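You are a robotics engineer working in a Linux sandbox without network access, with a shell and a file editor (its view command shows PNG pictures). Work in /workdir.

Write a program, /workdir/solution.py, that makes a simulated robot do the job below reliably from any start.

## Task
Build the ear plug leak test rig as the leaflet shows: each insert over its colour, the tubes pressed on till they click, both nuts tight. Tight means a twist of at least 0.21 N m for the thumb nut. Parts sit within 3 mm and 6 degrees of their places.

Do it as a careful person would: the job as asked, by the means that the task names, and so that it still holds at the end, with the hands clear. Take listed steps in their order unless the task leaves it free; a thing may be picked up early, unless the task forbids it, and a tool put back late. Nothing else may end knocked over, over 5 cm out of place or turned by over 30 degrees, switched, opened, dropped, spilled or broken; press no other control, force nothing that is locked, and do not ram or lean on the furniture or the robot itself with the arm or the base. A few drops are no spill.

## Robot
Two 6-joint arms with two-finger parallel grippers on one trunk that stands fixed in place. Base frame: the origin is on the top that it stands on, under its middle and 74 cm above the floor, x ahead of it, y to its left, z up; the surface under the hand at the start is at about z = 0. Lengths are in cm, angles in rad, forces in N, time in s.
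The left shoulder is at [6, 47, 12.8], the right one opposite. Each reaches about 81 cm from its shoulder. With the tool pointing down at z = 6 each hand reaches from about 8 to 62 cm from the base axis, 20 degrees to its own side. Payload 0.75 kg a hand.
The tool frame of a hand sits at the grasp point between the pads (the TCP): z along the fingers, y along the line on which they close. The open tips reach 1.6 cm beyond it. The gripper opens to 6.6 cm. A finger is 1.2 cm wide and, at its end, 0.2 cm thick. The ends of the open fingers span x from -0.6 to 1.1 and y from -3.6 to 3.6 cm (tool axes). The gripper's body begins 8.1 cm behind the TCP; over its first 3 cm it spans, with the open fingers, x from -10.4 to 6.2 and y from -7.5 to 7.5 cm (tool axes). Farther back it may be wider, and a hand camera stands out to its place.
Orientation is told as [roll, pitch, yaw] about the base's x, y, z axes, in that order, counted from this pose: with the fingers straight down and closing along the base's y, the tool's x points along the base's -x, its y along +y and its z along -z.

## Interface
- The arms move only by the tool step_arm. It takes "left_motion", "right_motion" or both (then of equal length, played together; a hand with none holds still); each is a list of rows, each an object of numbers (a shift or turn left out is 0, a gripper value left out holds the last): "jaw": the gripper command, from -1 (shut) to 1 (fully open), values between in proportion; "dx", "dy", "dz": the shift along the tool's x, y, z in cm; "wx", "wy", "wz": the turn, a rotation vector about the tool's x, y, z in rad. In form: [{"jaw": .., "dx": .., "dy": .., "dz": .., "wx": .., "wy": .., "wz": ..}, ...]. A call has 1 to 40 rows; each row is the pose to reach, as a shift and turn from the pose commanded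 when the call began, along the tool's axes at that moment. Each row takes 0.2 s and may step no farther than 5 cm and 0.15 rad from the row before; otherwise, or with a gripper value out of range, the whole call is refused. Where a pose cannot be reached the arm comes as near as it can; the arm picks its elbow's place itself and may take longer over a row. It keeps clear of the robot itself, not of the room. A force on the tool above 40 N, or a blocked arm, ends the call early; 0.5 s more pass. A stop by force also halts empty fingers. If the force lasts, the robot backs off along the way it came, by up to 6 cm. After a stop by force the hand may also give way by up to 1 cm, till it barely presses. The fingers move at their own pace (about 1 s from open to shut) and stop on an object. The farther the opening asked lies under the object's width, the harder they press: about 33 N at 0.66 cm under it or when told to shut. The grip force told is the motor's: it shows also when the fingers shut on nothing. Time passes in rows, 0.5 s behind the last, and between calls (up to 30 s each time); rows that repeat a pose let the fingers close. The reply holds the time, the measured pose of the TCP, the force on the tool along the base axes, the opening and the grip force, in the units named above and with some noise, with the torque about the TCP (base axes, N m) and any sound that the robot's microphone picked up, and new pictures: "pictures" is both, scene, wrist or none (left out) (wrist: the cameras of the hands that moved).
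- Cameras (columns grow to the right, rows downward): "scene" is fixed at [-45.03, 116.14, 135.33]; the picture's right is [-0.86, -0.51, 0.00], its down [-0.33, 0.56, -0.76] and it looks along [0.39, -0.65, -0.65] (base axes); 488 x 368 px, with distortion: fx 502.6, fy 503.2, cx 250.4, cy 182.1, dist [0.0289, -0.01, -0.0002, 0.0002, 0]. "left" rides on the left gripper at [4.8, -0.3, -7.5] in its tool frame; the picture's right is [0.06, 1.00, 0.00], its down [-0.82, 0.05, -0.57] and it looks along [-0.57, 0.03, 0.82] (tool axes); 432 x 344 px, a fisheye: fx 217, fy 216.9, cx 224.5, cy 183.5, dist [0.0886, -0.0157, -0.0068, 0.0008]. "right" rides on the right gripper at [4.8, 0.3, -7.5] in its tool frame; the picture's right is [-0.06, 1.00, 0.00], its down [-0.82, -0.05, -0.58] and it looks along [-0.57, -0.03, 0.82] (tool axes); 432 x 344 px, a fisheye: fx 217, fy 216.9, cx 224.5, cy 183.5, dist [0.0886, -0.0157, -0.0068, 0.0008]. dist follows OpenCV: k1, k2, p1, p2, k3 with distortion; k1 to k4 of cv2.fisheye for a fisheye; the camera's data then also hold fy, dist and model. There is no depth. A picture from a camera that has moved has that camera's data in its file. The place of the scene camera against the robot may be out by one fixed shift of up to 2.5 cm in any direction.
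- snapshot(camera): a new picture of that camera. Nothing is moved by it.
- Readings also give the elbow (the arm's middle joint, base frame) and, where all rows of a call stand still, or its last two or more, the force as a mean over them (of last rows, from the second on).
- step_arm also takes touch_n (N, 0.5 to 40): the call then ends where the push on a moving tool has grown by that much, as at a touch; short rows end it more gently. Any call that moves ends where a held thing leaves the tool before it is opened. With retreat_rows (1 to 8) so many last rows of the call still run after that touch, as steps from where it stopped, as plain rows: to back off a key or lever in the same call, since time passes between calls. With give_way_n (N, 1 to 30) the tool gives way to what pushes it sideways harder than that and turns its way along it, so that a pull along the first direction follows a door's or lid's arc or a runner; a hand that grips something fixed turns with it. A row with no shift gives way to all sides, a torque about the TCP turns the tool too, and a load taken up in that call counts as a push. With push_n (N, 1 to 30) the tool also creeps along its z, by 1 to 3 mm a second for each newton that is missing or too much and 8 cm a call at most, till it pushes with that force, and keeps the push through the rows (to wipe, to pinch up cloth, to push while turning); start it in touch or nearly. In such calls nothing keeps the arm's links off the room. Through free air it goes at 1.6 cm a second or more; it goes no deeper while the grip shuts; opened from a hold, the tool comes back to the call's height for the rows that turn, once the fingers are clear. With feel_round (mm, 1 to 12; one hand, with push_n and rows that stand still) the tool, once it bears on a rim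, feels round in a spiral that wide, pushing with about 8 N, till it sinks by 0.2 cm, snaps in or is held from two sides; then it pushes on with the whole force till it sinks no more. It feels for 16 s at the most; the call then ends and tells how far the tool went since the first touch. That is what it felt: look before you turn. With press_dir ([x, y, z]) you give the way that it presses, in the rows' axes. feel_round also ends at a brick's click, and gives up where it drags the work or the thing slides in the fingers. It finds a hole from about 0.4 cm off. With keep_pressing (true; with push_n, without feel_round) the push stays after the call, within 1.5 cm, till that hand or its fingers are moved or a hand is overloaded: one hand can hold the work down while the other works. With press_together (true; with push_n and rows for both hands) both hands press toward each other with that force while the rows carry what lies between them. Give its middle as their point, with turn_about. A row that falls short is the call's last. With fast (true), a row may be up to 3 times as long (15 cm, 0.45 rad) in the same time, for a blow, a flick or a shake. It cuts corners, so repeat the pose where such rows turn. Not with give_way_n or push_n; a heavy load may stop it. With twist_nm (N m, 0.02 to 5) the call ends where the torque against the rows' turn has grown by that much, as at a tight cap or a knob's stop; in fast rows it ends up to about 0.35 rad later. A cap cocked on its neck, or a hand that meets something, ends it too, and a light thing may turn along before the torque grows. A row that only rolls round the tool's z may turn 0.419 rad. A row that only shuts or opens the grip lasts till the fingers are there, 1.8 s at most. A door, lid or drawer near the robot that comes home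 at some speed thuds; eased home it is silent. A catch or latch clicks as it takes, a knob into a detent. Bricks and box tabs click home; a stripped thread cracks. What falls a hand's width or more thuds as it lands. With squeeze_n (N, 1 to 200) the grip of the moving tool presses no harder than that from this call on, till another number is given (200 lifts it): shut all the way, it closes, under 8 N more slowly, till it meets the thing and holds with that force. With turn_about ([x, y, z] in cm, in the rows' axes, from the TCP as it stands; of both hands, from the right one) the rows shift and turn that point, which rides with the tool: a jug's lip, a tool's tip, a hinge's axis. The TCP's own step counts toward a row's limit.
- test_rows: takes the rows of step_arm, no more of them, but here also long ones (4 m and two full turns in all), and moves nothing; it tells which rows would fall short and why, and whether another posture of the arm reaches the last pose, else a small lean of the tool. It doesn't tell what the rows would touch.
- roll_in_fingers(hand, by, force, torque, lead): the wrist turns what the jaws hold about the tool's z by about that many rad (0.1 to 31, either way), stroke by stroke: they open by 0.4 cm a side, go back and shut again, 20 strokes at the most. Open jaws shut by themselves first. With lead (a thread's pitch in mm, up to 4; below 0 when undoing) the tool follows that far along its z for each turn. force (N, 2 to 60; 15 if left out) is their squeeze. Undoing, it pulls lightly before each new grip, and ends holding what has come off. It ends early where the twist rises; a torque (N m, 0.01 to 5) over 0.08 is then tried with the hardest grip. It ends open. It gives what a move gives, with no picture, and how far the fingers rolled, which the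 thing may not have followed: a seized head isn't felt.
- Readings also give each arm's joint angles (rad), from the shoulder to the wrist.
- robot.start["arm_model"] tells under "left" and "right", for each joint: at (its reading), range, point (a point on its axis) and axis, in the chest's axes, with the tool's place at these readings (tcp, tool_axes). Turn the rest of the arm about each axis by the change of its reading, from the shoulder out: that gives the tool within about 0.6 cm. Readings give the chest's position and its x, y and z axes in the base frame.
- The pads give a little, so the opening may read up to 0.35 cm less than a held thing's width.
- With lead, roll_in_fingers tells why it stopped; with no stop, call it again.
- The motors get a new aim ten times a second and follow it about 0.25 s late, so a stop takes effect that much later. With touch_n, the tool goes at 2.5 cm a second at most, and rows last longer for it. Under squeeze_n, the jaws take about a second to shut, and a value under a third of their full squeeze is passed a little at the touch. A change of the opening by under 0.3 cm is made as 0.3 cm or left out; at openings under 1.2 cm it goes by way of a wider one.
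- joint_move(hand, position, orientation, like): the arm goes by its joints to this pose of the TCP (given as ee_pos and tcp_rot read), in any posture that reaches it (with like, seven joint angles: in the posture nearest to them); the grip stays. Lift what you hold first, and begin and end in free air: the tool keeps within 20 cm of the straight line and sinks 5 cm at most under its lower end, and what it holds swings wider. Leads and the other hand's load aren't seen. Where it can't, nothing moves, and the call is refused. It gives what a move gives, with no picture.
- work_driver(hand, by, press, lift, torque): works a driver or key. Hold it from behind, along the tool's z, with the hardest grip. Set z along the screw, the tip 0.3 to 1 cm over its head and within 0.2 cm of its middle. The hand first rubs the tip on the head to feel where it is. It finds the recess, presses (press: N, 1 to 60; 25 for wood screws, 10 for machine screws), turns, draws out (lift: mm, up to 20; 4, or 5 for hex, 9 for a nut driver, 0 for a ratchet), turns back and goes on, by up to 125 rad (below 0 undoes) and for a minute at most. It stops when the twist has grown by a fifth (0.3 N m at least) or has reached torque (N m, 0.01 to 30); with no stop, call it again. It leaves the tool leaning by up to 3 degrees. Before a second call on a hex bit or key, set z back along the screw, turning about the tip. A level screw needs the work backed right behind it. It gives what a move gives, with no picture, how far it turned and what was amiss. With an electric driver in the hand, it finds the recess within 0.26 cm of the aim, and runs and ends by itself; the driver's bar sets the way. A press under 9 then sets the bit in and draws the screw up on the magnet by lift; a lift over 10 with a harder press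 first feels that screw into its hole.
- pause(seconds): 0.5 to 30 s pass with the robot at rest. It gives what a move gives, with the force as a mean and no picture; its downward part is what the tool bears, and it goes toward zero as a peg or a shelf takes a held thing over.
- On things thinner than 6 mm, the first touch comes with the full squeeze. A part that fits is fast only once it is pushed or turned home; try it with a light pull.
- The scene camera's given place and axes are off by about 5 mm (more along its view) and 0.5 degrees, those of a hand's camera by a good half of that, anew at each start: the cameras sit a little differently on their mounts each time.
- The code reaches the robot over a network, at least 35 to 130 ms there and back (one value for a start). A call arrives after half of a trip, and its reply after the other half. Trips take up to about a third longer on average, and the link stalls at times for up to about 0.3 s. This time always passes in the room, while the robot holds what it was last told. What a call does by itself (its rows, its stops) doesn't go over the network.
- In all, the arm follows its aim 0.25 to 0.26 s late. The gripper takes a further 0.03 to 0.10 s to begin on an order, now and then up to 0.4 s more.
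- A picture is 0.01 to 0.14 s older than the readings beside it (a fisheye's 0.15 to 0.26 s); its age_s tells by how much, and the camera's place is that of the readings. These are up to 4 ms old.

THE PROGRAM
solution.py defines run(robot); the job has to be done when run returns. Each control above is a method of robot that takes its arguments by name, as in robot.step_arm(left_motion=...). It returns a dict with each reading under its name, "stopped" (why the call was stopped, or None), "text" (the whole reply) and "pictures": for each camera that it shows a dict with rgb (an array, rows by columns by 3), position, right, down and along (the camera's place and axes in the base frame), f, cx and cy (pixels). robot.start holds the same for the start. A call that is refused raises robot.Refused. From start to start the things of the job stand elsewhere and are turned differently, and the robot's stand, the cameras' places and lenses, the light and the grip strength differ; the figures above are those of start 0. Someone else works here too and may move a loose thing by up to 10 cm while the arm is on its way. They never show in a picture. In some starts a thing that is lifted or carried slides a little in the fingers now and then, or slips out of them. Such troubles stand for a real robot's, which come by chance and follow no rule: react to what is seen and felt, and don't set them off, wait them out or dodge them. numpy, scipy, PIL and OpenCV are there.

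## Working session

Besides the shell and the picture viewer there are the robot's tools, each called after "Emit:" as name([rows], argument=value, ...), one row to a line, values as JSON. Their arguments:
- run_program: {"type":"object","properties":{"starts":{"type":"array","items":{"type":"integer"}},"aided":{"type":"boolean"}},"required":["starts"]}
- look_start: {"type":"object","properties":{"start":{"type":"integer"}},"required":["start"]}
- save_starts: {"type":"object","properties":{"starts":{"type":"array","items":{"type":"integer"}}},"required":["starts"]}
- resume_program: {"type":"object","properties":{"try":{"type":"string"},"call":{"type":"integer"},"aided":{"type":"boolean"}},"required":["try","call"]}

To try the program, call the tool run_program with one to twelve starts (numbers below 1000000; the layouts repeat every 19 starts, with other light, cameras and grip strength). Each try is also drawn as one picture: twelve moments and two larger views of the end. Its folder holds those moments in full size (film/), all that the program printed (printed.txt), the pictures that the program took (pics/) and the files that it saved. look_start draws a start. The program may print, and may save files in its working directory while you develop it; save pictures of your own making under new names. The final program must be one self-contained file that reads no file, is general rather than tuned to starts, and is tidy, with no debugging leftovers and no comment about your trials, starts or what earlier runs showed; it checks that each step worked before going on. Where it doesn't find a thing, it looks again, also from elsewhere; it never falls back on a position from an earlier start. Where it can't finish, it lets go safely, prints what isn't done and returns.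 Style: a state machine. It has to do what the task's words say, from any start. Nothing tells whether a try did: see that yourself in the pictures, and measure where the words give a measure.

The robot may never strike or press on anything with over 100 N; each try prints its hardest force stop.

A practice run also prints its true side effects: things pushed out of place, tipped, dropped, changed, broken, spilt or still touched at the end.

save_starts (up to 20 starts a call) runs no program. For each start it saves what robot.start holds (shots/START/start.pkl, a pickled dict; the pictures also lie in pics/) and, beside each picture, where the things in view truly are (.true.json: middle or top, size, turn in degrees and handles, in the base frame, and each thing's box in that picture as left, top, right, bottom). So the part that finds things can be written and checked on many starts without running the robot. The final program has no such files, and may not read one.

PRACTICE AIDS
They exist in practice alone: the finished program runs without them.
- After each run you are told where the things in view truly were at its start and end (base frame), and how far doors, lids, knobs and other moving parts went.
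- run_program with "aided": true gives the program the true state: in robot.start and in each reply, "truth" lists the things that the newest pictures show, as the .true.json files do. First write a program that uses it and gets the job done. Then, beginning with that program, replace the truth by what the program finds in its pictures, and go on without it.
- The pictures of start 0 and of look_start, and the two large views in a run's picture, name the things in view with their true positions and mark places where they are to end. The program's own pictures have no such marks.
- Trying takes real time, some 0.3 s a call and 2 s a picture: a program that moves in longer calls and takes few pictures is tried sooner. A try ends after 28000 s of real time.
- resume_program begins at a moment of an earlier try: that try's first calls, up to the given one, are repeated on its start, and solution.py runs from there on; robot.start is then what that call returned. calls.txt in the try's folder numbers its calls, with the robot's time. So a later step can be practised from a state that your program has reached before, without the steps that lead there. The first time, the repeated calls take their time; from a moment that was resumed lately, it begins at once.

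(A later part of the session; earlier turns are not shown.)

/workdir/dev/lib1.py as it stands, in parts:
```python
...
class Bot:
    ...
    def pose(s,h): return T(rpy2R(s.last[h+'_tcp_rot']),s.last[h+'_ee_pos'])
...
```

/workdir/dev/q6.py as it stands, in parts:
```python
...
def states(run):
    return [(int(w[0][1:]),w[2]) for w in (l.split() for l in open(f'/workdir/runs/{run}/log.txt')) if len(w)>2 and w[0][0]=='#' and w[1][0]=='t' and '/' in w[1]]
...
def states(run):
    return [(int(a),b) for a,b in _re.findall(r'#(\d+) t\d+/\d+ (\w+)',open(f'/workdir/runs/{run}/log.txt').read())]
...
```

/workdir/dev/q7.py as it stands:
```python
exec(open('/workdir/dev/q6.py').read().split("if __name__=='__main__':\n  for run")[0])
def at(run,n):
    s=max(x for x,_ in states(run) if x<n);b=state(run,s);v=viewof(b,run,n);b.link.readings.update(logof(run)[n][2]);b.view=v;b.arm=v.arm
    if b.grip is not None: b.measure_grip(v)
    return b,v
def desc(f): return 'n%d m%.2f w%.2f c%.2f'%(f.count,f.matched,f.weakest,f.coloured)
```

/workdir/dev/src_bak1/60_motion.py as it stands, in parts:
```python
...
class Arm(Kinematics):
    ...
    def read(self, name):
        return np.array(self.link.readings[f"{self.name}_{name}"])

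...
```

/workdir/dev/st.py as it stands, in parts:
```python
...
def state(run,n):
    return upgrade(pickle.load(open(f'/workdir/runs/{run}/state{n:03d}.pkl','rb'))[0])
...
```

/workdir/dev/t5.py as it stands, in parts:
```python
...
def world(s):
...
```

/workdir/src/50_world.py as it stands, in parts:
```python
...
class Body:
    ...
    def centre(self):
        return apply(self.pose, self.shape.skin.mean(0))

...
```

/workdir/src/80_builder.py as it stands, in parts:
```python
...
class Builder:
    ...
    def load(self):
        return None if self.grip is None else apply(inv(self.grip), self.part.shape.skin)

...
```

```bash
cd /workdir; cat > dev/q15.py <<'E'
exec(open('/workdir/dev/q7.py').read())
run=sys.argv[1];last=None
for n in sorted(set(n for n,_ in states(run))):
    b=state(run,n)
    s=[(x.kind[:4],x.centre.round(0).tolist()[:2],round(float(np.degrees(np.arctan2(x.pose[1,0],x.pose[0,0]))/3))*3) for x in b.world.bodies if x.kind in('leaflet','tube') and x.seat is None]
    if s!=last: print(n,s,[len(x.sightings) for x in b.world.bodies if x.kind=='leaflet'],b.world.unfound if n else '')
    last=s
E
python dev/q15.py 071_start101; ls runs/071_start101 | head -30 | tr '\n' ' '; grep -n "Setback" runs/071_start101/printed.txt | head; sed -n 330,720p src/80_builder.py
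```

```text
0 [] [] 
39 [('leaf', [56.0, -9.0], -90), ('tube', [63.0, -57.0], 156), ('tube', [28.0, -32.0], 51), ('tube', [45.0, -9.0], -126)] [13] []
54 [('leaf', [57.0, -8.0], -90), ('tube', [63.0, -57.0], 156), ('tube', [28.0, -32.0], 51), ('tube', [45.0, -9.0], -126)] [1] []
100 [('leaf', [57.0, -8.0], -90), ('tube', [63.0, -57.0], 156), ('tube', [28.0, -32.0], 51), ('tube', [45.0, -10.0], -126)] [3] []
136 [('leaf', [57.0, -7.0], -90), ('tube', [63.0, -57.0], 156), ('tube', [28.0, -32.0], 51), ('tube', [45.0, -10.0], -126)] [3] []
143 [('leaf', [56.0, -7.0], -90), ('tube', [63.0, -57.0], 156), ('tube', [28.0, -32.0], 51), ('tube', [45.0, -10.0], -126)] [1] []
156 [('leaf', [57.0, -7.0], -90), ('tube', [63.0, -57.0], 156), ('tube', [28.0, -32.0], 51), ('tube', [45.0, -10.0], -126)] [1] []
164 [('leaf', [57.0, -8.0], -90), ('tube', [63.0, -57.0], 156), ('tube', [28.0, -32.0], 51), ('tube', [45.0, -10.0], -126)] [1] []
227 [('leaf', [57.0, -9.0], -90), ('tube', [63.0, -57.0], 156), ('tube', [28.0, -32.0], 51), ('tube', [45.0, -10.0], -126)] [1] []
270 [('leaf', [57.0, -9.0], -90), ('tube', [63.0, -57.0], 156), ('tube', [45.0, -10.0], -126)] [1] []
272 [('leaf', [53.0, -11.0], -72), ('tube', [63.0, -57.0], 156), ('tube', [45.0, -10.0], -126)] [1] []
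274 [('leaf', [52.0, -11.0], -69), ('tube', [63.0, -57.0], 156), ('tube', [45.0, -10.0], -126)] [2] []
291 [('leaf', [52.0, -12.0], -69), ('tube', [63.0, -57.0], 156), ('tube', [45.0, -10.0], -126)] [1] []
calls.txt film film.png log.pkl log.txt pics printed.txt solution.py state000.pkl state039.pkl state042.pkl state050.pkl state052.pkl state054.pkl state062.pkl state069.pkl state073.pkl state081.pkl state083.pkl state089.pkl state096.pkl state100.pkl state108.pkl state110.pkl state112.pkl state136.pkl state143.pkl state146.pkl state154.pkl state156.pkl         self.chosen.append((arm, None))
        self.engage(arm)
        self.arm.set_opening(POKER)
        self.travel(top)
        arm.straight(start, 0.5)
        part.pose, self.space = shift(*way) @ part.pose, others
        self.world.lose(part)
        for share in (1, 0.8):
            arm.straight(shift(*share * way) @ start, 0.25)
        return self.recover

    def reroute(self):
        """Finds a way on for the part as it now sits in the hand: to the rig, or to the table for a fresh grip."""
        self.space, self.spot, step = Space(self.world.bodies), None, self.step_for(self.part)
        self.grip_tries += 1
        self.drop = self.drops(self.space, step, [(0, self.grip)]).get((self.arm, id(self.grip)))
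        if self.drop is None or step is not self.step or not (self.grip_seen and self.holding()) or self.grip_tries > 3:
            self.choose_spot(self.drops(self.space, step))
        return self.carry

    def choose_spot(self, drops):
        held = {(self.arm, id(self.grip)): Station(self.arm, self.grip, np.eye(4), 0, self.arm.joints, 0)}
        _, self.drop, self.spot = self.space.relay(self.part.kind, held, drops)

    def approach(self):
        self.chosen.append((self.pick.arm, id(self.pick.grip)))
        self.engage(self.pick.arm)
        before = self.part.pose
        self.travel(self.pick.top)
        self.arm.set_opening(FULL_OPENING, 3)
        shown = self.look()
        if self.part in self.world.bodies and self.part not in shown:
            self.world.lose(self.part)
        if self.part not in shown or norm(untwist(inv(before) @ self.part.pose)[3:]) > 0.6:
            raise Setback("the part is not where it was")
        return self.grasp

    def grasp(self):
        arm, tool, opening = self.arm, self.pick.tool(self.part.pose), open_for(self.part.kind)
        arm.straight(shift(z=self.pick.height) @ tool, 1.0, jaw=jaw_for(opening))
        for height in (3.0, 1.0, 0.35, 0.0):
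            arm.straight(shift(z=height) @ tool, 0.5)
        arm.set_opening(0, 8)
        if not self.holding():
            arm.set_opening(opening)
            self.world.lose(self.part)
            raise Setback("the fingers did not close on the part")
        self.world.remove(self.part)
        self.grip = self.pinch = inv(self.part.pose @ self.pick.symmetry) @ arm.tool(arm.joints)
        self.grip_tries, self.link.clicked = 0, False
        aside = self.space.way_out(apply(self.part.pose, self.part.shape.skin))
        if aside.any():
            arm.straight(shift(*aside[:2], 0.4) @ tool, 0.3)
        arm.straight(shift(*aside[:2], self.pick.height) @ tool, 1.0)
        self.look()
        self.insist_on_grip()
        return self.carry

    def carry(self):
        if self.spot is None:
            self.travel(self.vantage(self.arm.tool(self.drop.top)))
            if self.world.base not in self.look():
                return self.find_rig
        return self.arrive

    def arrive(self):
        arm = self.arm
        for arrived in (False, True):
            slid = untwist(inv(self.drop.grip) @ self.grip)
            if norm(slid[:3]) > 0.12 or norm(slid[3:]) > 0.8 or norm((arm.tool(self.drop.top) - self.goal())[:2, 3]) > 1.5:
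                raise Setback("the part has slid in the fingers, or its place has moved")
            if not arrived:
                joints = arm.joints_for(shift(z=self.drop.height) @ self.goal(), margin=0)
                self.travel(self.drop.top if joints is None else joints)
                self.look()
        return self.seat

    def misses(self, offset=(0, 0)):
        """From where each foot of the held part is to stand to where it is."""
        feet = apply(inv(self.grip), FEET.get(self.part.kind, np.zeros((1, 3))))
        return apply(self.arm.tool(self.arm.joints), feet) - apply(shift(*offset) @ self.goal(), feet)

    def height(self):
        return self.misses()[:, 2].mean()

    def move_to(self, height, step=0.2, **options):
        self.arm.straight(shift(z=height) @ self.goal(), step, **options)

    def hover(self, height, offset=(0, 0)):
        for _ in range(6):
            self.arm.nudge(shift(*offset, height) @ self.goal())
            if norm((self.misses(offset) - (0, 0, height)) * (1, 1, 0.4)).max() < 0.05:
                break

    def peck(self, ledge, attempt):
        """Comes straight down on a rim from just above it; a little to the side on later attempts."""
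        offset = PECKS[attempt]
        self.hover(ledge + 0.2, offset)
        for depth in (-0.05, 0.1, 0.3, 0.45)[:3 if self.part.kind in PLATES else 4]:
            self.arm.nudge(shift(*offset, ledge - depth) @ self.goal(), learn=depth < 0.2)

    def ease_on(self, ledge, attempt):
        """The same as a peck, but in one slow move, which does not jolt the loose inserts."""
        if attempt:
            self.move_to(ledge + 0.5)
        self.hover(ledge + 0.4, PECKS[attempt])
        self.arm.straight(shift(*PECKS[attempt], ledge - 0.45) @ self.goal(), 0.1, learn=False)

    def tip_in(self, ledge, attempt):
        """Dips one side of a plate's holes past the step on the posts, slides up to them and levels it."""
        side, along, place = (-1) ** attempt, (0, 0.06, -0.06)[attempt // 2 % 3], self.place()
        for roll, across, depth in ((0.035, -0.08, -0.2), (0.035, -0.08, 0.15), (0.03, 0.12, 0.25), (0, 0.05, 0.35)):
            pose = place @ shift(along, side * across, ledge - depth) @ turn(x=side * roll) @ inv(place) @ self.goal()
            self.arm.straight(pose, 0.1 if across < 0 else 0.03, learn=depth < 0)

    def feel_past(self, ledge, way):
        """Lowers the part past a rim that may catch it."""
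        self.move_to(ledge + 0.6, 0.6)
        for attempt in range(len(PECKS)):
            way(ledge, attempt)
            self.look()
            self.insist_on_grip()
            if self.misses()[:, 2].max() < ledge - (0.11 if self.part.kind in PLATES else 0.22):
                return
        raise Setback("the part does not go in")

    def lower(self):
        """Takes the part down to its place or the table; a plate that tilts and jams is measured and levelled."""
        for _ in range(3):
            for height in spread(0, max(self.height(), 0.01), 1.0)[-2::-1]:
                self.move_to(max(height, 0.05), learn=height > 0)
                if self.height() > height + 0.4:
                    break
            else:
                return
            if self.spot is not None:
                return
            self.look()
            self.move_to(self.height() + 0.3)
        raise Setback("the part is blocked")

    def seat(self):
        if self.spot is None:
            self.insist_on_grip()
            ways = [self.ease_on] if self.part.kind in ("insert", "tube") else [self.peck, self.tip_in]
            for ledge, way in zip(self.step.ledges, ways):
                self.feel_past(ledge, way)
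        self.lower()
        return self.tow if self.spot is None and self.step.kind == "deck" else self.release

    def overreach(self, base_pose):
        posts = apply(base_pose, FEET["deck"])[:, :2]
        return max(min(norm(arm.root()[:2, 3] - post) for arm in self.arms) - POST_REACH for post in posts)

    def tow(self):
        """Slides the rig a little by its deck, if an upright hand could not reach over both posts otherwise."""
        world, base = self.world, self.world.base
        others = Space([body for body in world.bodies if body is not base and body.seat is None])
        for way in sorted(TOWS, key=lambda way: 3 * max(self.overreach(shift(*way) @ base.pose), 0) + norm(way)):
            if not way.any():
                break
            swept = apply(base.pose, base.shape.skin) + np.outer((0.3, 0.6, 1), way)[:, None]
            if others.gap(swept).min() > 0.5 and others.station(self.arm, "deck", shift(*way) @ self.place(), self.grip,
                                                                self.drop.symmetry, self.drop.height):
                world.forget(base)
                world.move_rig(shift(*way) @ base.pose)
                self.move_to(0.05, 0.15, learn=False)
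                break
        return self.release

    def note_left(self):
        """The part is out of the hand, and taken to be in its next place."""
        part = self.part
        part.pose, part.fallen, self.grip = self.place() @ self.drop.symmetry, False, None
        part.seat = self.step.seat @ self.drop.symmetry if self.spot is None else None
        self.world.bodies.append(part)

    def release(self):
        goal = self.goal()
        self.arm.let_go(WIDTH[self.part.kind])
        self.note_left()
        self.arm.straight(shift(z=self.drop.height) @ goal, 0.8)
        self.arm.set_opening(open_for(self.part.kind), 2)
        self.look()
        return self.plan

    def fit_part(self):
        """The pose of the part on the rig in the newest picture, or None: as reckoned, unless another shows better."""
        fit = self.world.fitter(self.view, self.part, 0.1).run()
        if fit.matched < 0.85:
            other = self.world.fitter(self.view, self.part, 0.7, 0.07).run()
            fit = other if other.beats(fit) else fit
        return self.view.camera() @ fit.pose if fit.plausible() else None

    def check(self):
        """Looks whether the part stands in its place; from other sides too before it is taken up again."""
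        part, self.space, elsewhere = self.part, Space(self.world.bodies), None
        for rank in range(5):
            if rank:
                self.look_at(part.centre, rank - 1)
            pose = self.fit_part()
            if pose is not None and part.is_near(pose):
                return {"tube": self.press, "nut": self.run_down}.get(part.kind, self.advance)
            elsewhere = elsewhere if pose is None else pose
        part.seat = None
        if elsewhere is None:
            self.world.lose(part)
        else:
            part.pose, part.fallen = elsewhere, True
        raise Setback("the part is not in its place")

    def advance(self):
        if self.todo.pop(0).kind in PLATES:
            self.world.join(self.part)
        self.setbacks, self.chosen = 0, []
        return self.plan

    # -- states: making parts fast

    def take_station(self, grips, rise):
        """Brings the better arm over the part that stands on the rig."""
        stations = self.space_without(self.part).stations(self.arms, self.part.kind, self.part.pose, rise, grips).values()
        if not stations:
            raise Setback("no arm reaches the part on the rig")
        self.pick = min(stations, key=lambda station: station.cost + 0.3 * (station.arm is not self.arm))
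        self.engage(self.pick.arm)
        self.travel(self.pick.top)

    def sight_part(self):
        """Looks at the part on the rig; gives the way from its middle as reckoned to its middle as seen."""
        self.look()
        pose = self.fit_part()
        return np.zeros(3) if pose is None else apply(pose, self.part.shape.skin.mean(0)) - self.part.centre

    def press(self):
        """Sets both fingertips on the tube's rim and pushes, harder and harder, till it clicks."""
        if self.link.clicked:
            return self.advance
        self.take_station(ON_RIM, 3.0)
        arm, tool = self.arm, shift(*self.sight_part()[:2]) @ self.pick.tool(self.part.pose)
        arm.set_opening(2.55)
        arm.straight(shift(z=1.0) @ tool, 0.5)
        for height in (0.5, 0.3, 0.3):
            arm.nudge(shift(z=height) @ tool)
        force = 0
        while force < 60 and not self.link.clicked and arm.tool(arm.joints)[2, 3] > tool[2, 3] - 0.8:
            arm.push(tool, force, force := force + 3)
        while force > 0:
            arm.push(tool, force, force := max(force - 6, 0))
        arm.nudge(shift(z=0.3) @ arm.tool(arm.joints))
        arm.straight(shift(z=self.pick.height) @ tool, 0.8)
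        if not self.link.clicked:
            raise Setback("the tube does not click")
        self.part.seat = shift(z=-0.2) @ self.part.seat
        arm.set_opening(FULL_OPENING, 3)
        self.look()
        return self.advance

    def sink_nut(self, way):
        self.part.seat = shift(z=-way) @ self.part.seat
        self.world.move_rig(self.world.base.pose)

    def regrip_nut(self, squeeze):
        """Opens, winds the wrist back, centres and shuts on the nut; tells how much higher than reckoned it shows."""
        arm = self.arm
        arm.set_opening(open_for("nut"), 3)
        arm.spin(-arm.spun - STROKE / 2, 0.4)
        aside = self.sight_part()
        middle, tool = self.part.pose[:3, 3] + (*aside[:2], self.pick.grip[2, 3]), arm.tool(arm.joints)
        tool = pointing_down(middle, np.arctan2(-tool[1, 0], -tool[0, 0]))
        if norm(middle - arm.tool(arm.joints)[:3, 3]) > 0.5:
            arm.straight(tool, 0.3)
        for _ in range(5):
            if norm((middle - arm.tool(arm.joints)[:3, 3]) * (1, 1, 0.5)) > 0.05:
                arm.nudge(tool)
        arm.aim = arm.joints
        arm.set_opening(0, 6, squeeze)
        if not self.holding():
            self.leave_nut()
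            raise Setback("the fingers did not close on the nut")
        return aside[2]

    def turn_nut(self, angle, speed):
        self.sink_nut(LEAD * angle)
        self.arm.spin(angle, speed)

    def leave_nut(self):
        self.arm.let_go(WIDTH["nut"])
        self.withdraw()

    def run_down(self):
        """Spins the nut down to just above the bar: one nut that pressed on it alone would tip it."""
        self.take_station(ON_NUT, 1.5)
        lags = [0, 0]
        for _ in range(16):
            left = (self.part.seat[2, 3] - NUT_END - 0.04) / LEAD
            if left < 1:
                self.leave_nut()
                return self.advance
            lags.append(self.regrip_nut(12))
            if min(lags[-3:]) > 0.25:
                self.sink_nut(-0.2)
                lags.append(0)
            self.turn_nut(min(left, STROKE), 0.3)
        self.leave_nut()
        raise Setback("the nut does not go down its thread")

    def tighten(self):
        """Turns the nut on in small steps till two readings in a row show the torque; regrips where the pads slip."""
        self.take_station(ON_NUT, 1.5)
        arm, wanted = self.arm, self.step.torque
        for _ in range(6):
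            self.regrip_nut(200)
            torques, start = [0, 0], arm.tool(arm.joints)[:3, 3]
            while arm.spun < STROKE / 2:
                self.turn_nut(0.07 if torques[-1] < 0.25 else 0.04, 0.04)
                torques.append(arm.torque)
                if min(torques[-2:]) > wanted:
                    self.leave_nut()
                    return self.advance
                if arm.opening < 2.68 or norm(arm.tool(arm.joints)[:3, 3] - start) > 0.35:
                    wanted = min(wanted, max(wanted - 0.025, JUST_TIGHT))
                    break
        self.leave_nut()
        raise Setback("the nut does not get tight")

    # -- states: trouble and the end

    def get_clear(self):
        """Notes it if the hand has lost its part, and takes the hand into free air."""
        arm = self.arm
        arm.anchor()
        if self.grip is not None and arm.opening < 1.2:
            if self.spot is None and norm(self.misses()[:, :2]).max() < 0.4:
                self.note_left()
            else:
                self.part.pose, self.grip = arm.tool(arm.joints) @ inv(self.grip), None
                self.world.lose(self.part)
        if self.grip is None and arm.squeezing:
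            arm.let_go(WIDTH[self.part.kind])
        self.withdraw()

    def recover(self):
        """Gets the hand clear and takes stock."""
        if self.world.base is None:
            return self.survey
        self.get_clear()
        if self.grip is None:
            self.arm.set_opening(FULL_OPENING)
        self.look()
        return self.plan

    def give_up(self):
        """Sets down on the table what the hand still holds."""
        self.get_clear()
        if self.grip is not None:
            self.space = Space(self.world.bodies)
            self.choose_spot({})
            self.travel(self.drop.top)
            self.lower()
            self.release()
        return self.finish

    def set_down_here(self):
        """The last resort: sinks straight down till the part bears on something, and lets go."""
        arm = self.arm
        arm.anchor()
        if self.grip is not None:
            tool = arm.tool(arm.joints)
            points = apply(tool, self.load())
            depth = next(depth for depth in np.arange(0, 60, 0.1)
                         if points[:, 2].min() < depth or self.space.gap(points - (0, 0, depth)).min() < 0)
            self.grip = None
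            try:
                arm.straight(shift(z=-depth) @ tool, 0.3)
            finally:
                arm.let_go(WIDTH[self.part.kind])
            self.withdraw()

    def finish(self):
        self.park()


def run(robot):
    Builder(robot).run()
```

```bash
cd /workdir; cat src/40_vision.py; cat dev/t3.py
```

```text
# ------------------------------------------------------------------------------------ vision

# Chroma (log red/green, log blue/green) of each material, counted from the table's.
TONES = {"table": (0.0, 0.0), "grey": (-0.18, 0.27), "blue": (-0.65, 0.72), "green": (-0.72, -0.13),
         "orange": (0.38, -0.42), "brass": (0.08, -0.68), "teal": (-0.84, 0.35)}
TONE_INDEX = {name: index for index, name in enumerate(TONES)}
UNCLEAR = -1  # stands for the material where a pixel is too bright or too dark to tell


class View:
    """One picture of a hand camera, with the readings that go with it."""

    def __init__(self, arm, reply):
        self.arm, self.lens = arm, reply["pictures"][arm.name]
        self.joints = arm.read_joints(reply)
        self.opening = reply[arm.name + "_gripper_width"]
        axes = Rotation.from_matrix(np.array([self.lens[k] for k in ("right", "down", "along")]).T)
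        self.mount = inv(arm.nominal_tool(self.joints)) @ frame(axes.as_matrix(), self.lens["position"])
        arm.mounts.append(untwist(self.mount))
        image = cv2.GaussianBlur(self.lens["rgb"].astype(np.float32), (0, 0), 0.7)
        self.size = np.array(image.shape[1::-1])
        self.slopes = cv2.Sobel(image, -1, 1, 0) / 8, cv2.Sobel(image, -1, 0, 1) / 8
        log = np.log(cv2.GaussianBlur(image, (0, 0), 0.7) + 6)
        self.colour = np.dstack([log[..., 0] - log[..., 1], log[..., 2] - log[..., 1], log.mean(2)])
        rows, columns = np.indices(image.shape[:2])
        self.field = np.pad(np.hypot(columns - self.lens["cx"], rows - self.lens["cy"])[4:-4, 4:-4] < 250, 4)
        self.clear = self.clear_of_fingers()
        self.tones = self.ridges = None
        self.loads = []  # the shape of what the hand holds, with its pose in the camera's frame

    def camera(self):
        return self.arm.camera(self.joints, self.mount)[0]

    def project(self, points):
        """Pixels of points that are given in the camera's frame."""
        radius = np.hypot(points[..., 0], points[..., 1]) + 1e-9
        angle = np.minimum(np.arctan2(radius, points[..., 2]), 1.35)
        scale = angle * np.polyval(np.r_[self.lens["dist"][3::-1], 1], angle ** 2) / radius
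        return points[..., :2] * scale[..., None] * (self.lens["f"], self.lens["fy"]) + (self.lens["cx"], self.lens["cy"])

    def pick(self, layer, pixels):
        index = np.clip(np.rint(pixels), 0, self.size - 1).astype(int)
        return layer[index[..., 1], index[..., 0]]

    def clear_of_fingers(self):
        """The pixels that show neither the fingers nor the rim of the lens."""
        covered = np.zeros(self.size[::-1], np.uint8)
        for finger in self.project(apply(inv(self.arm.mount()), fingers(self.opening))):
            for near, far in zip(finger, finger[1:]):
                cv2.fillConvexPoly(covered, cv2.convexHull(np.vstack([near, far]).astype(np.int32)), 1)
        gap = cv2.distanceTransform(1 - covered, cv2.DIST_L2, 3)
        dark = ((self.lens["rgb"].max(2) < 62) & (gap < self.arm.mount_doubt)).astype(np.uint8)
        dark = cv2.dilate(cv2.morphologyEx(dark, cv2.MORPH_OPEN, np.ones((3, 3))), np.ones((7, 7)))
        return self.field & (gap > 3) & (dark == 0)

    def between_fingers(self):
        """The view of a held part, which the fingers never cover."""
        view = copy.copy(self)
        view.clear, view.ridges = self.field, None
        return view

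    def classify(self, table_colour):
        """Names each pixel's material, after following the picture's white balance."""
        pixels = self.colour[self.clear][::5]
        for _ in range(2):
            alike = pixels[norm(pixels[:, :2] - table_colour[:2]) < 0.15]
            if len(alike) > 1000:
                table_colour = np.median(alike, axis=0)
        self.colour = self.colour - table_colour
        self.tones = np.argmin([norm(self.colour[..., :2] - tone) for tone in TONES.values()], axis=0)
        extreme = (self.lens["rgb"][..., :2].min(2) > 240) | (self.colour[..., 2] < -0.9)
        self.tones[(self.tones == TONE_INDEX["table"]) & extreme] = UNCLEAR

    def find_edges(self, pixels, normals, printed, reach):
        """The offset along each normal to the likeliest edge, and whether there is one."""
        steps = np.arange(-reach - 1, reach + 1.01, 0.5)
        across = pixels[:, None] + steps[:, None] * normals[:, None]
        rise = 0
        for side in (-1.2, 0, 1.2):
            at = (across + side * (normals[:, None, ::-1] * (1, -1))).astype(np.float32)
            for axis in (0, 1):
                rise = rise + cv2.remap(self.slopes[axis], at, None, cv2.INTER_LINEAR) * normals[:, None, None, axis] / 3
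        rise = np.where(printed[:, None], 3 * np.gradient(rise.mean(2), axis=1), norm(rise))
        peak = (rise[:, 1:-1] > rise[:, :-2]) & (rise[:, 1:-1] >= rise[:, 2:])
        merit = peak * np.minimum(rise[:, 1:-1], 14) * np.exp(-0.5 * (steps[1:-1] / (0.6 * reach)) ** 2)
        best = merit.argmax(1) + 1
        before, top, after = (rise[np.arange(len(pixels)), best + k] for k in (-1, 0, 1))
        offset = steps[best] + np.clip(0.25 * (before - after) / np.minimum(before - 2 * top + after, -1e-6), -0.5, 0.5)
        return offset, peak.any(1) & (top > 3.0)

    def ridge_maps(self):
        """Blurred edge strength for eight directions of the normal."""
        if self.ridges is None:
            strength = [np.minimum(norm(self.slopes[0] * np.float32(np.cos(a)) + self.slopes[1] * np.float32(np.sin(a))), 12)
                        for a in np.arange(8) * np.pi / 8]
            pure = [np.where(self.clear, np.maximum(strength[k] - 0.7 * strength[k - 4], 0), np.float32(1)) for k in range(8)]
            self.ridges = np.array([cv2.GaussianBlur(layer, (0, 0), 1.5) for layer in pure])
        return self.ridges


class Edges(NamedTuple):
    """The edge points of a thing that are in sight."""
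    points: np.ndarray
    runs: np.ndarray      # the thing's axis along which each edge runs
    printed: np.ndarray
    pixels: np.ndarray
    normals: np.ndarray
    jacobian: np.ndarray  # how far each pixel moves along its normal with the thing's pose


@dataclass
class Fit:
    """A thing's pose in a camera's frame, with what the edges say about it (twists in the thing's frame)."""
    pose: np.ndarray
    information: np.ndarray = None
    target: np.ndarray = None
    count: int = 0       # edge points in sight
    matched: float = 0   # the share of them that lies on an edge
    weakest: float = 0   # that share for the edges of the worst direction or end
    coloured: float = 0  # the share of the surface in sight that has the thing's colour
    whole: bool = False  # both ends are in sight

    def plausible(self):
        """Enough for a thing that is expected just there."""
        return self.count >= 20 and self.matched > 0.45 and self.weakest > 0.33

    def good(self):
        crisp = self.count >= 45 and self.matched > 0.72 and self.weakest > 0.5
        return self.plausible() and self.matched > 0.55 and (self.coloured > 0.5 or crisp)

    def sure(self):
        """Enough to move the whole rig by."""
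        return self.good() and self.count > 80 and self.matched > 0.7

    def beats(self, other):
        return self.good() and (self.matched > other.matched + 0.1 or not other.plausible())

    def merit(self):
        return self.count * self.matched * self.good()


class Fitter:
    """Fits one shape to one view, near a guess. All poses are in the camera's frame."""

    EDGE_SIGMA = 0.7

    def __init__(self, view, shape, tone, guess, axes, sigma, blockers=()):
        self.view, self.shape, self.tone, self.guess, self.blockers = view, shape, tone, guess, blockers
        self.stiffness = adjoint(inv(axes) @ guess) / np.asarray(sigma)[:, None]

    def in_sight(self, points):
        seen = (points[:, 2] > 0.5) & self.view.pick(self.view.clear, self.view.project(points))
        for shape, pose in self.blockers:
            if seen.any():
                seen[seen] = ~shape.hides(inv(pose)[:3, 3], apply(inv(pose), points[seen]), grow=0.05)
        return seen

    def edges(self, pose):
        eye = inv(pose)[:3, 3]
        points, tangents, printed = self.shape.outline(eye)
        seen = ~self.shape.hides(eye, points) & self.in_sight(apply(pose, points))
        points, tangents = points[seen], tangents[seen]
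        pixels = self.view.project(apply(pose, points))
        slopes = np.stack([self.view.project(apply(pose, points + 0.01 * axis)) - pixels for axis in np.eye(3)], 1) / 0.01
        along = np.einsum("nk,nkd->nd", tangents, slopes)
        normals = unit(along)[:, ::-1] * (-1, 1)
        pull = np.einsum("nkd,nd->nk", slopes, normals)
        edges = Edges(points, abs(tangents).argmax(1), printed[seen], pixels, normals, np.c_[np.cross(points, pull), pull])
        return Edges(*(column[norm(along) > 0.22 * norm(pull)] for column in edges))  # none that is seen end on

    def surface(self, pose):
        """Points a little inside the thing that nothing else covers."""
        middle = self.shape.skin.mean(0)
        points = middle + 0.75 * (self.shape.skin[self.shape.skin[:, 2] < 9] - middle)
        return points[self.in_sight(apply(pose, points))]

    def refine(self, pose, reaches=(4, 3, 2, 2)):
        prior = self.stiffness.T @ self.stiffness
        for reach in reaches:
            points, runs, printed, pixels, normals, jacobian = self.edges(pose)
            if len(pixels) < 12:
                return Fit(pose)
            offsets, found = self.view.find_edges(pixels, normals, printed, reach)
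            step = np.zeros(6)
            for _ in range(4):
                weights = found / (1 + (4 * (offsets - jacobian @ step) / reach) ** 2) / self.EDGE_SIGMA ** 2
                information = jacobian.T @ (weights[:, None] * jacobian)
                pull = jacobian.T @ (weights * offsets)
                step = np.linalg.solve(information + prior, pull - prior @ untwist(inv(self.guess) @ pose))
            pose = pose @ twist(step)
        target = np.linalg.solve(information + 0.05 * prior, pull - information @ step)
        range_sigma = norm(pose[:3, 3]) * 0.3 / (np.ptp(pixels, axis=0).max() + 1)
        noise = np.diag([0.002] * 3 + [0.04] * 3) ** 2
        noise[3:, 3:] += range_sigma ** 2 * np.outer(unit(pose[:3, 3]), unit(pose[:3, 3]))
        noise = adjoint(inv(pose)) @ noise @ adjoint(inv(pose)).T
        hits = found & (abs(offsets - jacobian @ step) < 1.0)
        ends = self.shape.ends(points)
        ways = [runs == axis for axis in range(3 if len(ends) > 1 else 2)]  # a small thing's flanks tell little
        weakest = min((hits[group].sum() + 3) / (group.sum() + 4) for group in ends + ways)
        return Fit(pose, np.linalg.solve(np.eye(6) + information @ noise, information), target, len(pixels),
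                   hits.mean(), weakest, self.share(pose, self.tone), min(map(sum, ends)) >= 8)

    def share(self, pose, tone):
        """How much of the thing's place shows this material; low where little of it is in sight."""
        tones = self.view.pick(self.view.tones, self.view.project(apply(pose, self.surface(pose))))
        return np.sum(tones == TONE_INDEX[tone]) / (np.sum(tones != UNCLEAR) + 3)

    def search(self):
        """The pose within the guess's doubt that best lies on edges and on the thing's colour."""
        points, _, _, _, normals, _ = self.edges(self.guess)
        if len(points) < 12:
            return self.guess
        rng = np.random.default_rng(0)
        keep = rng.permutation(len(points))[:120]
        direction = np.rint(np.arctan2(normals[keep, 1], normals[keep, 0]) * 8 / np.pi).astype(int) % 8
        probes = np.vstack([points[keep], rng.permutation(self.surface(self.guess))[:30]])
        ridges, toned = self.view.ridge_maps(), self.view.tones == TONE_INDEX[self.tone]
        mean, scatter, scale = np.zeros(6), np.eye(6), np.linalg.inv(self.stiffness)
        for count in (1500, 1000, 500, 400, 400, 300, 300):
            trials = rng.multivariate_normal(mean, scatter, count)
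            twists = trials @ scale.T
            moved = probes @ Rotation.from_rotvec(twists[:, :3]).as_matrix().transpose(0, 2, 1) + twists[:, None, 3:]
            index = np.clip(np.rint(self.view.project(apply(self.guess, moved))), 0, self.view.size - 1).astype(int)
            on_edge, inside = index[:, :len(keep)], index[:, len(keep):]
            score = ridges[direction, on_edge[..., 1], on_edge[..., 0]].mean(1) - 0.03 * (trials ** 2).sum(1)
            score += 3 * toned[inside[..., 1], inside[..., 0]].sum(1) / max(inside.shape[1], 1)
            best = trials[np.argsort(-score)[:30]]
            mean, scatter = best.mean(0), 1.5 * np.cov(best.T) + 0.001 * np.eye(6)
        return self.guess @ twist(scale @ mean)

    def run(self, thorough=False):
        fit = self.refine(self.guess)
        if thorough or fit.matched < 0.75 or not fit.good():
            fit = max(fit, self.refine(self.search(), (3, 2, 2)), key=Fit.merit)
        return fit


exec(open('/workdir/dev/load.py').read())
def draw(v,w,k=2):
    o=cv2.resize(v.lens['rgb'][...,::-1],None,fx=k,fy=k,interpolation=cv2.INTER_CUBIC);C=inv(v.camera())
    for b in w.bodies:
        f=Fitter(v,b.shape,b.tone,C@b.pose,C@b.pose,np.ones(6),[(x.shape,C@x.pose) for x in w.bodies if x is not b])
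        for u in f.edges(C@b.pose).pixels: cv2.circle(o,tuple((((u+.5)*k-.5)*16).astype(int)),12,(0,0,255),-1,cv2.LINE_AA,4)
    return o
def errs(w,s):
    out=[]
    for b in w.bodies:
        nm={'deck':'plate'}.get(b.kind,b.kind);ts=[t for t in truth(s) if nm in t['name']]
        ts=ts or [dict(centre=[0,0,0],yaw=0)];c=b.centre if b.kind!='base' else b.pose[:3,3]
        t=min(ts,key=lambda t:norm(np.array(t['centre'][:2])-c[:2]));e=c[:2]-t['centre'][:2]
        yaw=np.degrees(np.arctan2(b.pose[1,0],b.pose[0,0]))
        q=np.array([(f.count,f.matched,f.weakest) for *_,f in b.sightings])
        out.append(f"{b.kind[:3]} {norm(e)*10:.1f}"+(f"/{(yaw-t['yaw']+90)%180-90:.1f}" if b.kind in('base','deck','bar','tray','leaflet') else '')+f"({len(q)},{np.median(q[:,1]):.2f},{np.min(q[:,2]):.2f})")
    return ' '.join(out)
if __name__=='__main__':
  for d in sys.argv[1:]:
    t0=time.time();s=int(d.split('start')[1])
    log=pickle.load(open(d+'/log.pkl','rb'));arms={h:Kinematics(h) for h in('left','right')}
    V=[View(arms[h],r) for n,k,r in log[1:] for h in arms if h in r.get('pictures',{})][:16]
    tc=np.median(np.vstack([v.colour[:140][v.clear[:140]][::7] for v in V]),0)
    for v in V: v.classify(tc)
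    w=World(list(arms.values()));w.find_base(V);n0=[x[0].name[0] for x in w.base.sightings];t1=time.time()
    w.resight(V);t2=time.time();w.detect(V,w.unfound);t3=time.time()
    for a in arms.values(): a.mount_doubt=8
    for v in V: v.clear=v.clear_of_fingers()
    w.resight(V)
    print(s,''.join(n0),len(w.bodies),'t %.1f %.1f %.1f %.1f'%(t1-t0,t2-t1,t3-t2,time.time()-t3),w.unfound,errs(w,s) if os.environ.get('V') else '',flush=True)
    pickle.dump((w,V),open(d+'/world.pkl','wb')) if len(sys.argv)==2 else 0
  tile([draw(v,w,1.3) for v in V[1:16:2]],'dev/m.png',4)
```

```bash
cd /workdir; cat dev/load.py; cat dev/q6.py | head -40; cat dev/dbg.py; cat dev/e3.py; cat > dev/q16.py <<'E'
exec(open('/workdir/dev/t3.py').read().split("if __name__=='__main__':")[0])
d=sys.argv[1]
log=pickle.load(open(d+'/log.pkl','rb'))
print(type(log),len(log),type(log[1]),[type(x) for x in log[1]])
E
python dev/q16.py runs/071_start101
```

```text
import pickle,glob,json,sys,time,os
os.environ.setdefault('OMP_NUM_THREADS','1')
import numpy as np
np.set_printoptions(precision=3,suppress=True,linewidth=190)
for _f in sorted(glob.glob('/workdir/src/[0-9]*.py')): exec(compile(open(_f).read(),_f,'exec'))
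def truth(s):
    seen={}
    for c in ['scene','left','right']:
        for t in json.load(open(f'/workdir/shots/{s%19}/pics/000_{c}.true.json'))['things']: seen[(t['name'],tuple(t['centre']))]=t
    return list(seen.values())
def tile(ims,out,cols=4):
    ims=list(ims)
    while len(ims)%cols: ims.append(np.zeros_like(ims[0]))
    cv2.imwrite(out,np.vstack([np.hstack(ims[i:i+cols]) for i in range(0,len(ims),cols)]))
PAL=np.array([[60,100,140],[200,200,200],[255,0,0],[0,200,0],[0,80,255],[0,255,255],[255,255,0]],np.uint8)
exec(open('/workdir/dev/st.py').read())
def states(run):
    return [(int(w[0][1:]),w[2]) for w in (l.split() for l in open(f'/workdir/runs/{run}/log.txt')) if len(w)>2 and w[0][0]=='#' and w[1][0]=='t' and '/' in w[1]]
import re as _re
def states(run):
    return [(int(a),b) for a,b in _re.findall(r'#(\d+) t\d+/\d+ (\w+)',open(f'/workdir/runs/{run}/log.txt').read())]
if __name__=='__main__':
  for run in sys.argv[1:]:
    S=states(run);L=logof(run)
    for (s,nm),(e,_) in zip(S,S[1:]):
        if nm not in('run_down','tighten'): continue
        b=state(run,s);o=[];ang=0;prev=None
        if nm=='tighten': b.part=min([x for x in b.world.bodies if x.kind=='nut'],key=lambda x:norm((x.seat-b.step.seat)[:3,3]))
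        for n in range(s+1,e+1):
            r=L[n][2];arm=[a for a in b.arms if a.name+'_motion' in L[n][1] or L[n][1].get('hand')==a.name][0];b.arm=arm;b.link.readings.update(r)
            if prev is not None and arm.squeezing and prev[1]: d=arm.spun-prev[0];ang+=d;b.sink_nut(LEAD*d)
            prev=arm.spun,arm.squeezing
            if r.get('pictures') and nm=='run_down':
                b.view=viewof(b,run,n);b.world.update(b.view);p=b.fit_part(0.3)
                o.append('--' if p is None else '%.0f'%((p[2,3]-b.part.pose[2,3])*100))
        print(run[-2:],nm[:3],b.step.seat[0,3],'%.1f rad'%ang,' '.join(o))
        if run.endswith('40') and s>660: break
    _logs.clear()
def rd(a,name): return np.array(a.link.readings[f"{a.name}_{name}"])
Arm.read=rd
def overlay(b,view,name,extra=(),k=2):
    o=cv2.resize(view.lens['rgb'][...,::-1],None,fx=k,fy=k,interpolation=cv2.INTER_CUBIC);C=inv(view.camera())
    items=[(x.shape,C@x.pose,(0,0,255)) for x in b.world.bodies]+[(s,p,(255,0,255)) for s,p in list(view.loads)+list(extra)]
    for i,(s,p,col) in enumerate(items):
        f=Fitter(view,s,'grey',p,p,np.ones(6),[(a,c) for j,(a,c,_) in enumerate(items) if j!=i])
        for u in f.edges(p).pixels: cv2.circle(o,tuple((((u+.5)*k-.5)*16).astype(int)),10,col,-1,cv2.LINE_AA,4)
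    cv2.putText(o,name,(4,16),0,0.6,(0,255,255),1);cv2.imwrite(name+'.jpg',o)
_call=Link.call
def call(l,name,**k):
    r=_call(l,name,**k)
    if r['stopped'] or extra(r): print('   #%d %s'%(l.robot.n(),name),r['stopped'] or '',*extra(r))
    return r
Link.call=call
_straight=Arm.straight
def straight(a,pose,step,**k):
    _straight(a,pose,step,**k);M=a.tool(a.joints)
    if Debug.verbose: print('   #%d z %.2f err'%(a.link.robot.n(),pose[2,3]),((M-pose)[:3,3]*10).round(1),'F',a.read('force'),'w',a.opening)
Arm.straight=straight
_push=Arm.push
def push(a,pose,f0,f):
    c=a.link.clicked;_push(a,pose,f0,f)
    if Debug.pushes or c!=a.link.clicked: print('   push',f,((a.tool(a.joints)-pose)[:3,3]*10).round(1),a.read('force'),a.opening)
Arm.push=push
_turn=Builder.turn_nut
def turn_nut(b,angle,speed):
    _turn(b,angle,speed);print('%.2f'%b.arm.torque,end=' ')
Builder.turn_nut=turn_nut
def register():
    m=types.ModuleType(__name__);m.__dict__.update(globals());sys.modules[__name__]=m
class Debug(Builder):
    verbose=False;pushes=False
    def __init__(s,robot):
        s.spy=Spy(robot);super().__init__(s.spy);s.t0=time.time()
    def n(s): return s.spy.n()
    def dump(s,state):
        register();keep=(s.spy,s.space,s.view);s.spy=s.link.robot=s.space=None
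        if keep[2] is not None: s.view=copy.copy(s.view);s.view.slopes=s.view.colour=s.view.ridges=None
        try: pickle.dump((s,state,keep[0].n()),open('state%03d.pkl'%keep[0].n(),'wb'))
        finally: s.spy,s.space,s.view=keep;s.link.robot=s.spy
    @staticmethod
    def resume(robot,path):
        register();s,state,n=pickle.load(open(path,'rb'));s.spy=s.link.robot=Spy(robot);s.spy.first=n;s.t0=time.time()
        fresh=Builder(s.spy)
        if 'arm' not in s.__dict__: s.arm=s.pick.arm
        for k,v in fresh.__dict__.items(): s.__dict__.setdefault(k,v)
        for k,v in fresh.world.__dict__.items(): s.world.__dict__.setdefault(k,v)
        for x in s.world.bodies+s.world.retired+[s.part]:
            if x is not None and x.kind!="base": x.shape=SHAPES[x.kind]
        s.todo=STEPS[len(STEPS)-len(s.todo):] if not s.todo or 'verb' in s.todo[0].__dict__ else STEPS[STEPS.index([t for t in STEPS if t.verb!='check'][-len(s.todo)]):]
        s.space=Space([x for x in s.world.bodies if x is not s.part])
        if s.view is not None:
            v=s.view;w=View(v.arm,{**s.link.readings,'pictures':{v.arm.name:v.lens}});v.arm.mounts.pop();v.slopes,v.colour=w.slopes,w.colour;v.classify(s.table_colour)
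        return s,getattr(s,state)
    def look(s):
        g=s.grip;P=s.world.base.pose if s.world.base else None;old=list(s.world.bodies)
        try: shown=super().look()
        finally: overlay(s,s.view,'v%03d'%s.n())
        d=untwist(inv(P)@s.world.base.pose)
        gd=None if g is None else untwist(g@inv(s.grip))*np.r_[[57.3]*3,[10]*3]
        print('   #%d look'%s.n(),''.join('B' if x.kind=='base' else x.kind[0] for x in shown),*(['base d %.1f %.1f %.1f'%(d[3]*10,d[4]*10,np.degrees(d[2]))] if norm(d[3:])>0.03 else []),*(['grip d',gd.round(1)] if g is not None and abs(gd).max()>0.8 else []),*(['UNSEEN'] if g is not None and not s.grip_seen else []),*(['miss',(s.misses()*[10,10,1]).round(2).tolist(),'Fz',s.arm.read('force')[2]] if g is not None and s.drop and norm(s.misses()[0,:2])<1 else []),*['GONE '+x.kind for x in old if x not in s.world.bodies])
        return shown
def drive(b,state,stop=lambda b,st:False,quiet=False):
    out=sys.stdout;notes=[]
    if quiet: sys.stdout=open('log.txt','w',buffering=1)
    try:
        while state:
            b.dump(state.__name__)
            if stop(b,state): break
            print('#%d t%.0f/%.0f %s %s'%(b.n(),b.link.readings['time'],time.time()-b.t0,state.__name__,b.step if b.todo else ''),flush=True)
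            st=state
            try: state=state()
            except Setback as e: notes.append('#%d %s %s: %s'%(b.n(),st.__name__,b.step.kind if b.todo else '',str(e)[:70]));print('SETBACK',end=' ');state=b.after(e);continue
            if state==b.approach or st==b.reroute: print('   ',b.drop.arm.name,b.part.centre,'cost %.1f %.1f'%(b.pick.cost,b.drop.cost),'tilt %.0f'%np.degrees(np.arctan2(-b.drop.grip[0,2],-b.drop.grip[2,2])),'h',b.pick.height,b.drop.height,'' if b.spot is None else b.spot[:2,3])
            if st==b.survey: print('   unfound',b.world.unfound)
    except Exception: print(traceback.format_exc()[-1200:]);notes.append(traceback.format_exc()[-500:])
    finally:
        b.spy.save();sys.stdout=out
        if quiet: print('left',len(b.todo),'real %.0f s'%(time.time()-b.t0));print('\n'.join([x for k,x in enumerate(notes) if k==0 or x.split(' ',1)[1]!=notes[k-1].split(' ',1)[1]][:14]))
def tilt_of(p): return np.degrees(np.arccos(np.clip(p[2,2],-1,1)))
_recognise=World.recognise
def recognise(w,views,guess):
    T=[];_s=w.sight
    def sight(v,body,*a): T.append(body);return _s(v,body,*a)
    w.sight=sight
    try: r=_recognise(w,views,guess)
    finally: del w.sight
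    if guess.fallen:
        e={}
        for t in T: k=int(round(tilt_of(t.pose)));e[k]=max(e.get(k,0),int(t.evidence()))
        print('   recognise',guess.kind,guess.centre,e,None if r is None else (r.centre,'tilt %.0f'%tilt_of(r.pose),len(r.sightings)))
    return r
World.recognise=recognise
def run(robot):
    b=Debug(robot);drive(b,b.survey,quiet=True)
<class 'list'> 342 <class 'tuple'> [<class 'str'>, <class 'dict'>, <class 'dict'>]
```

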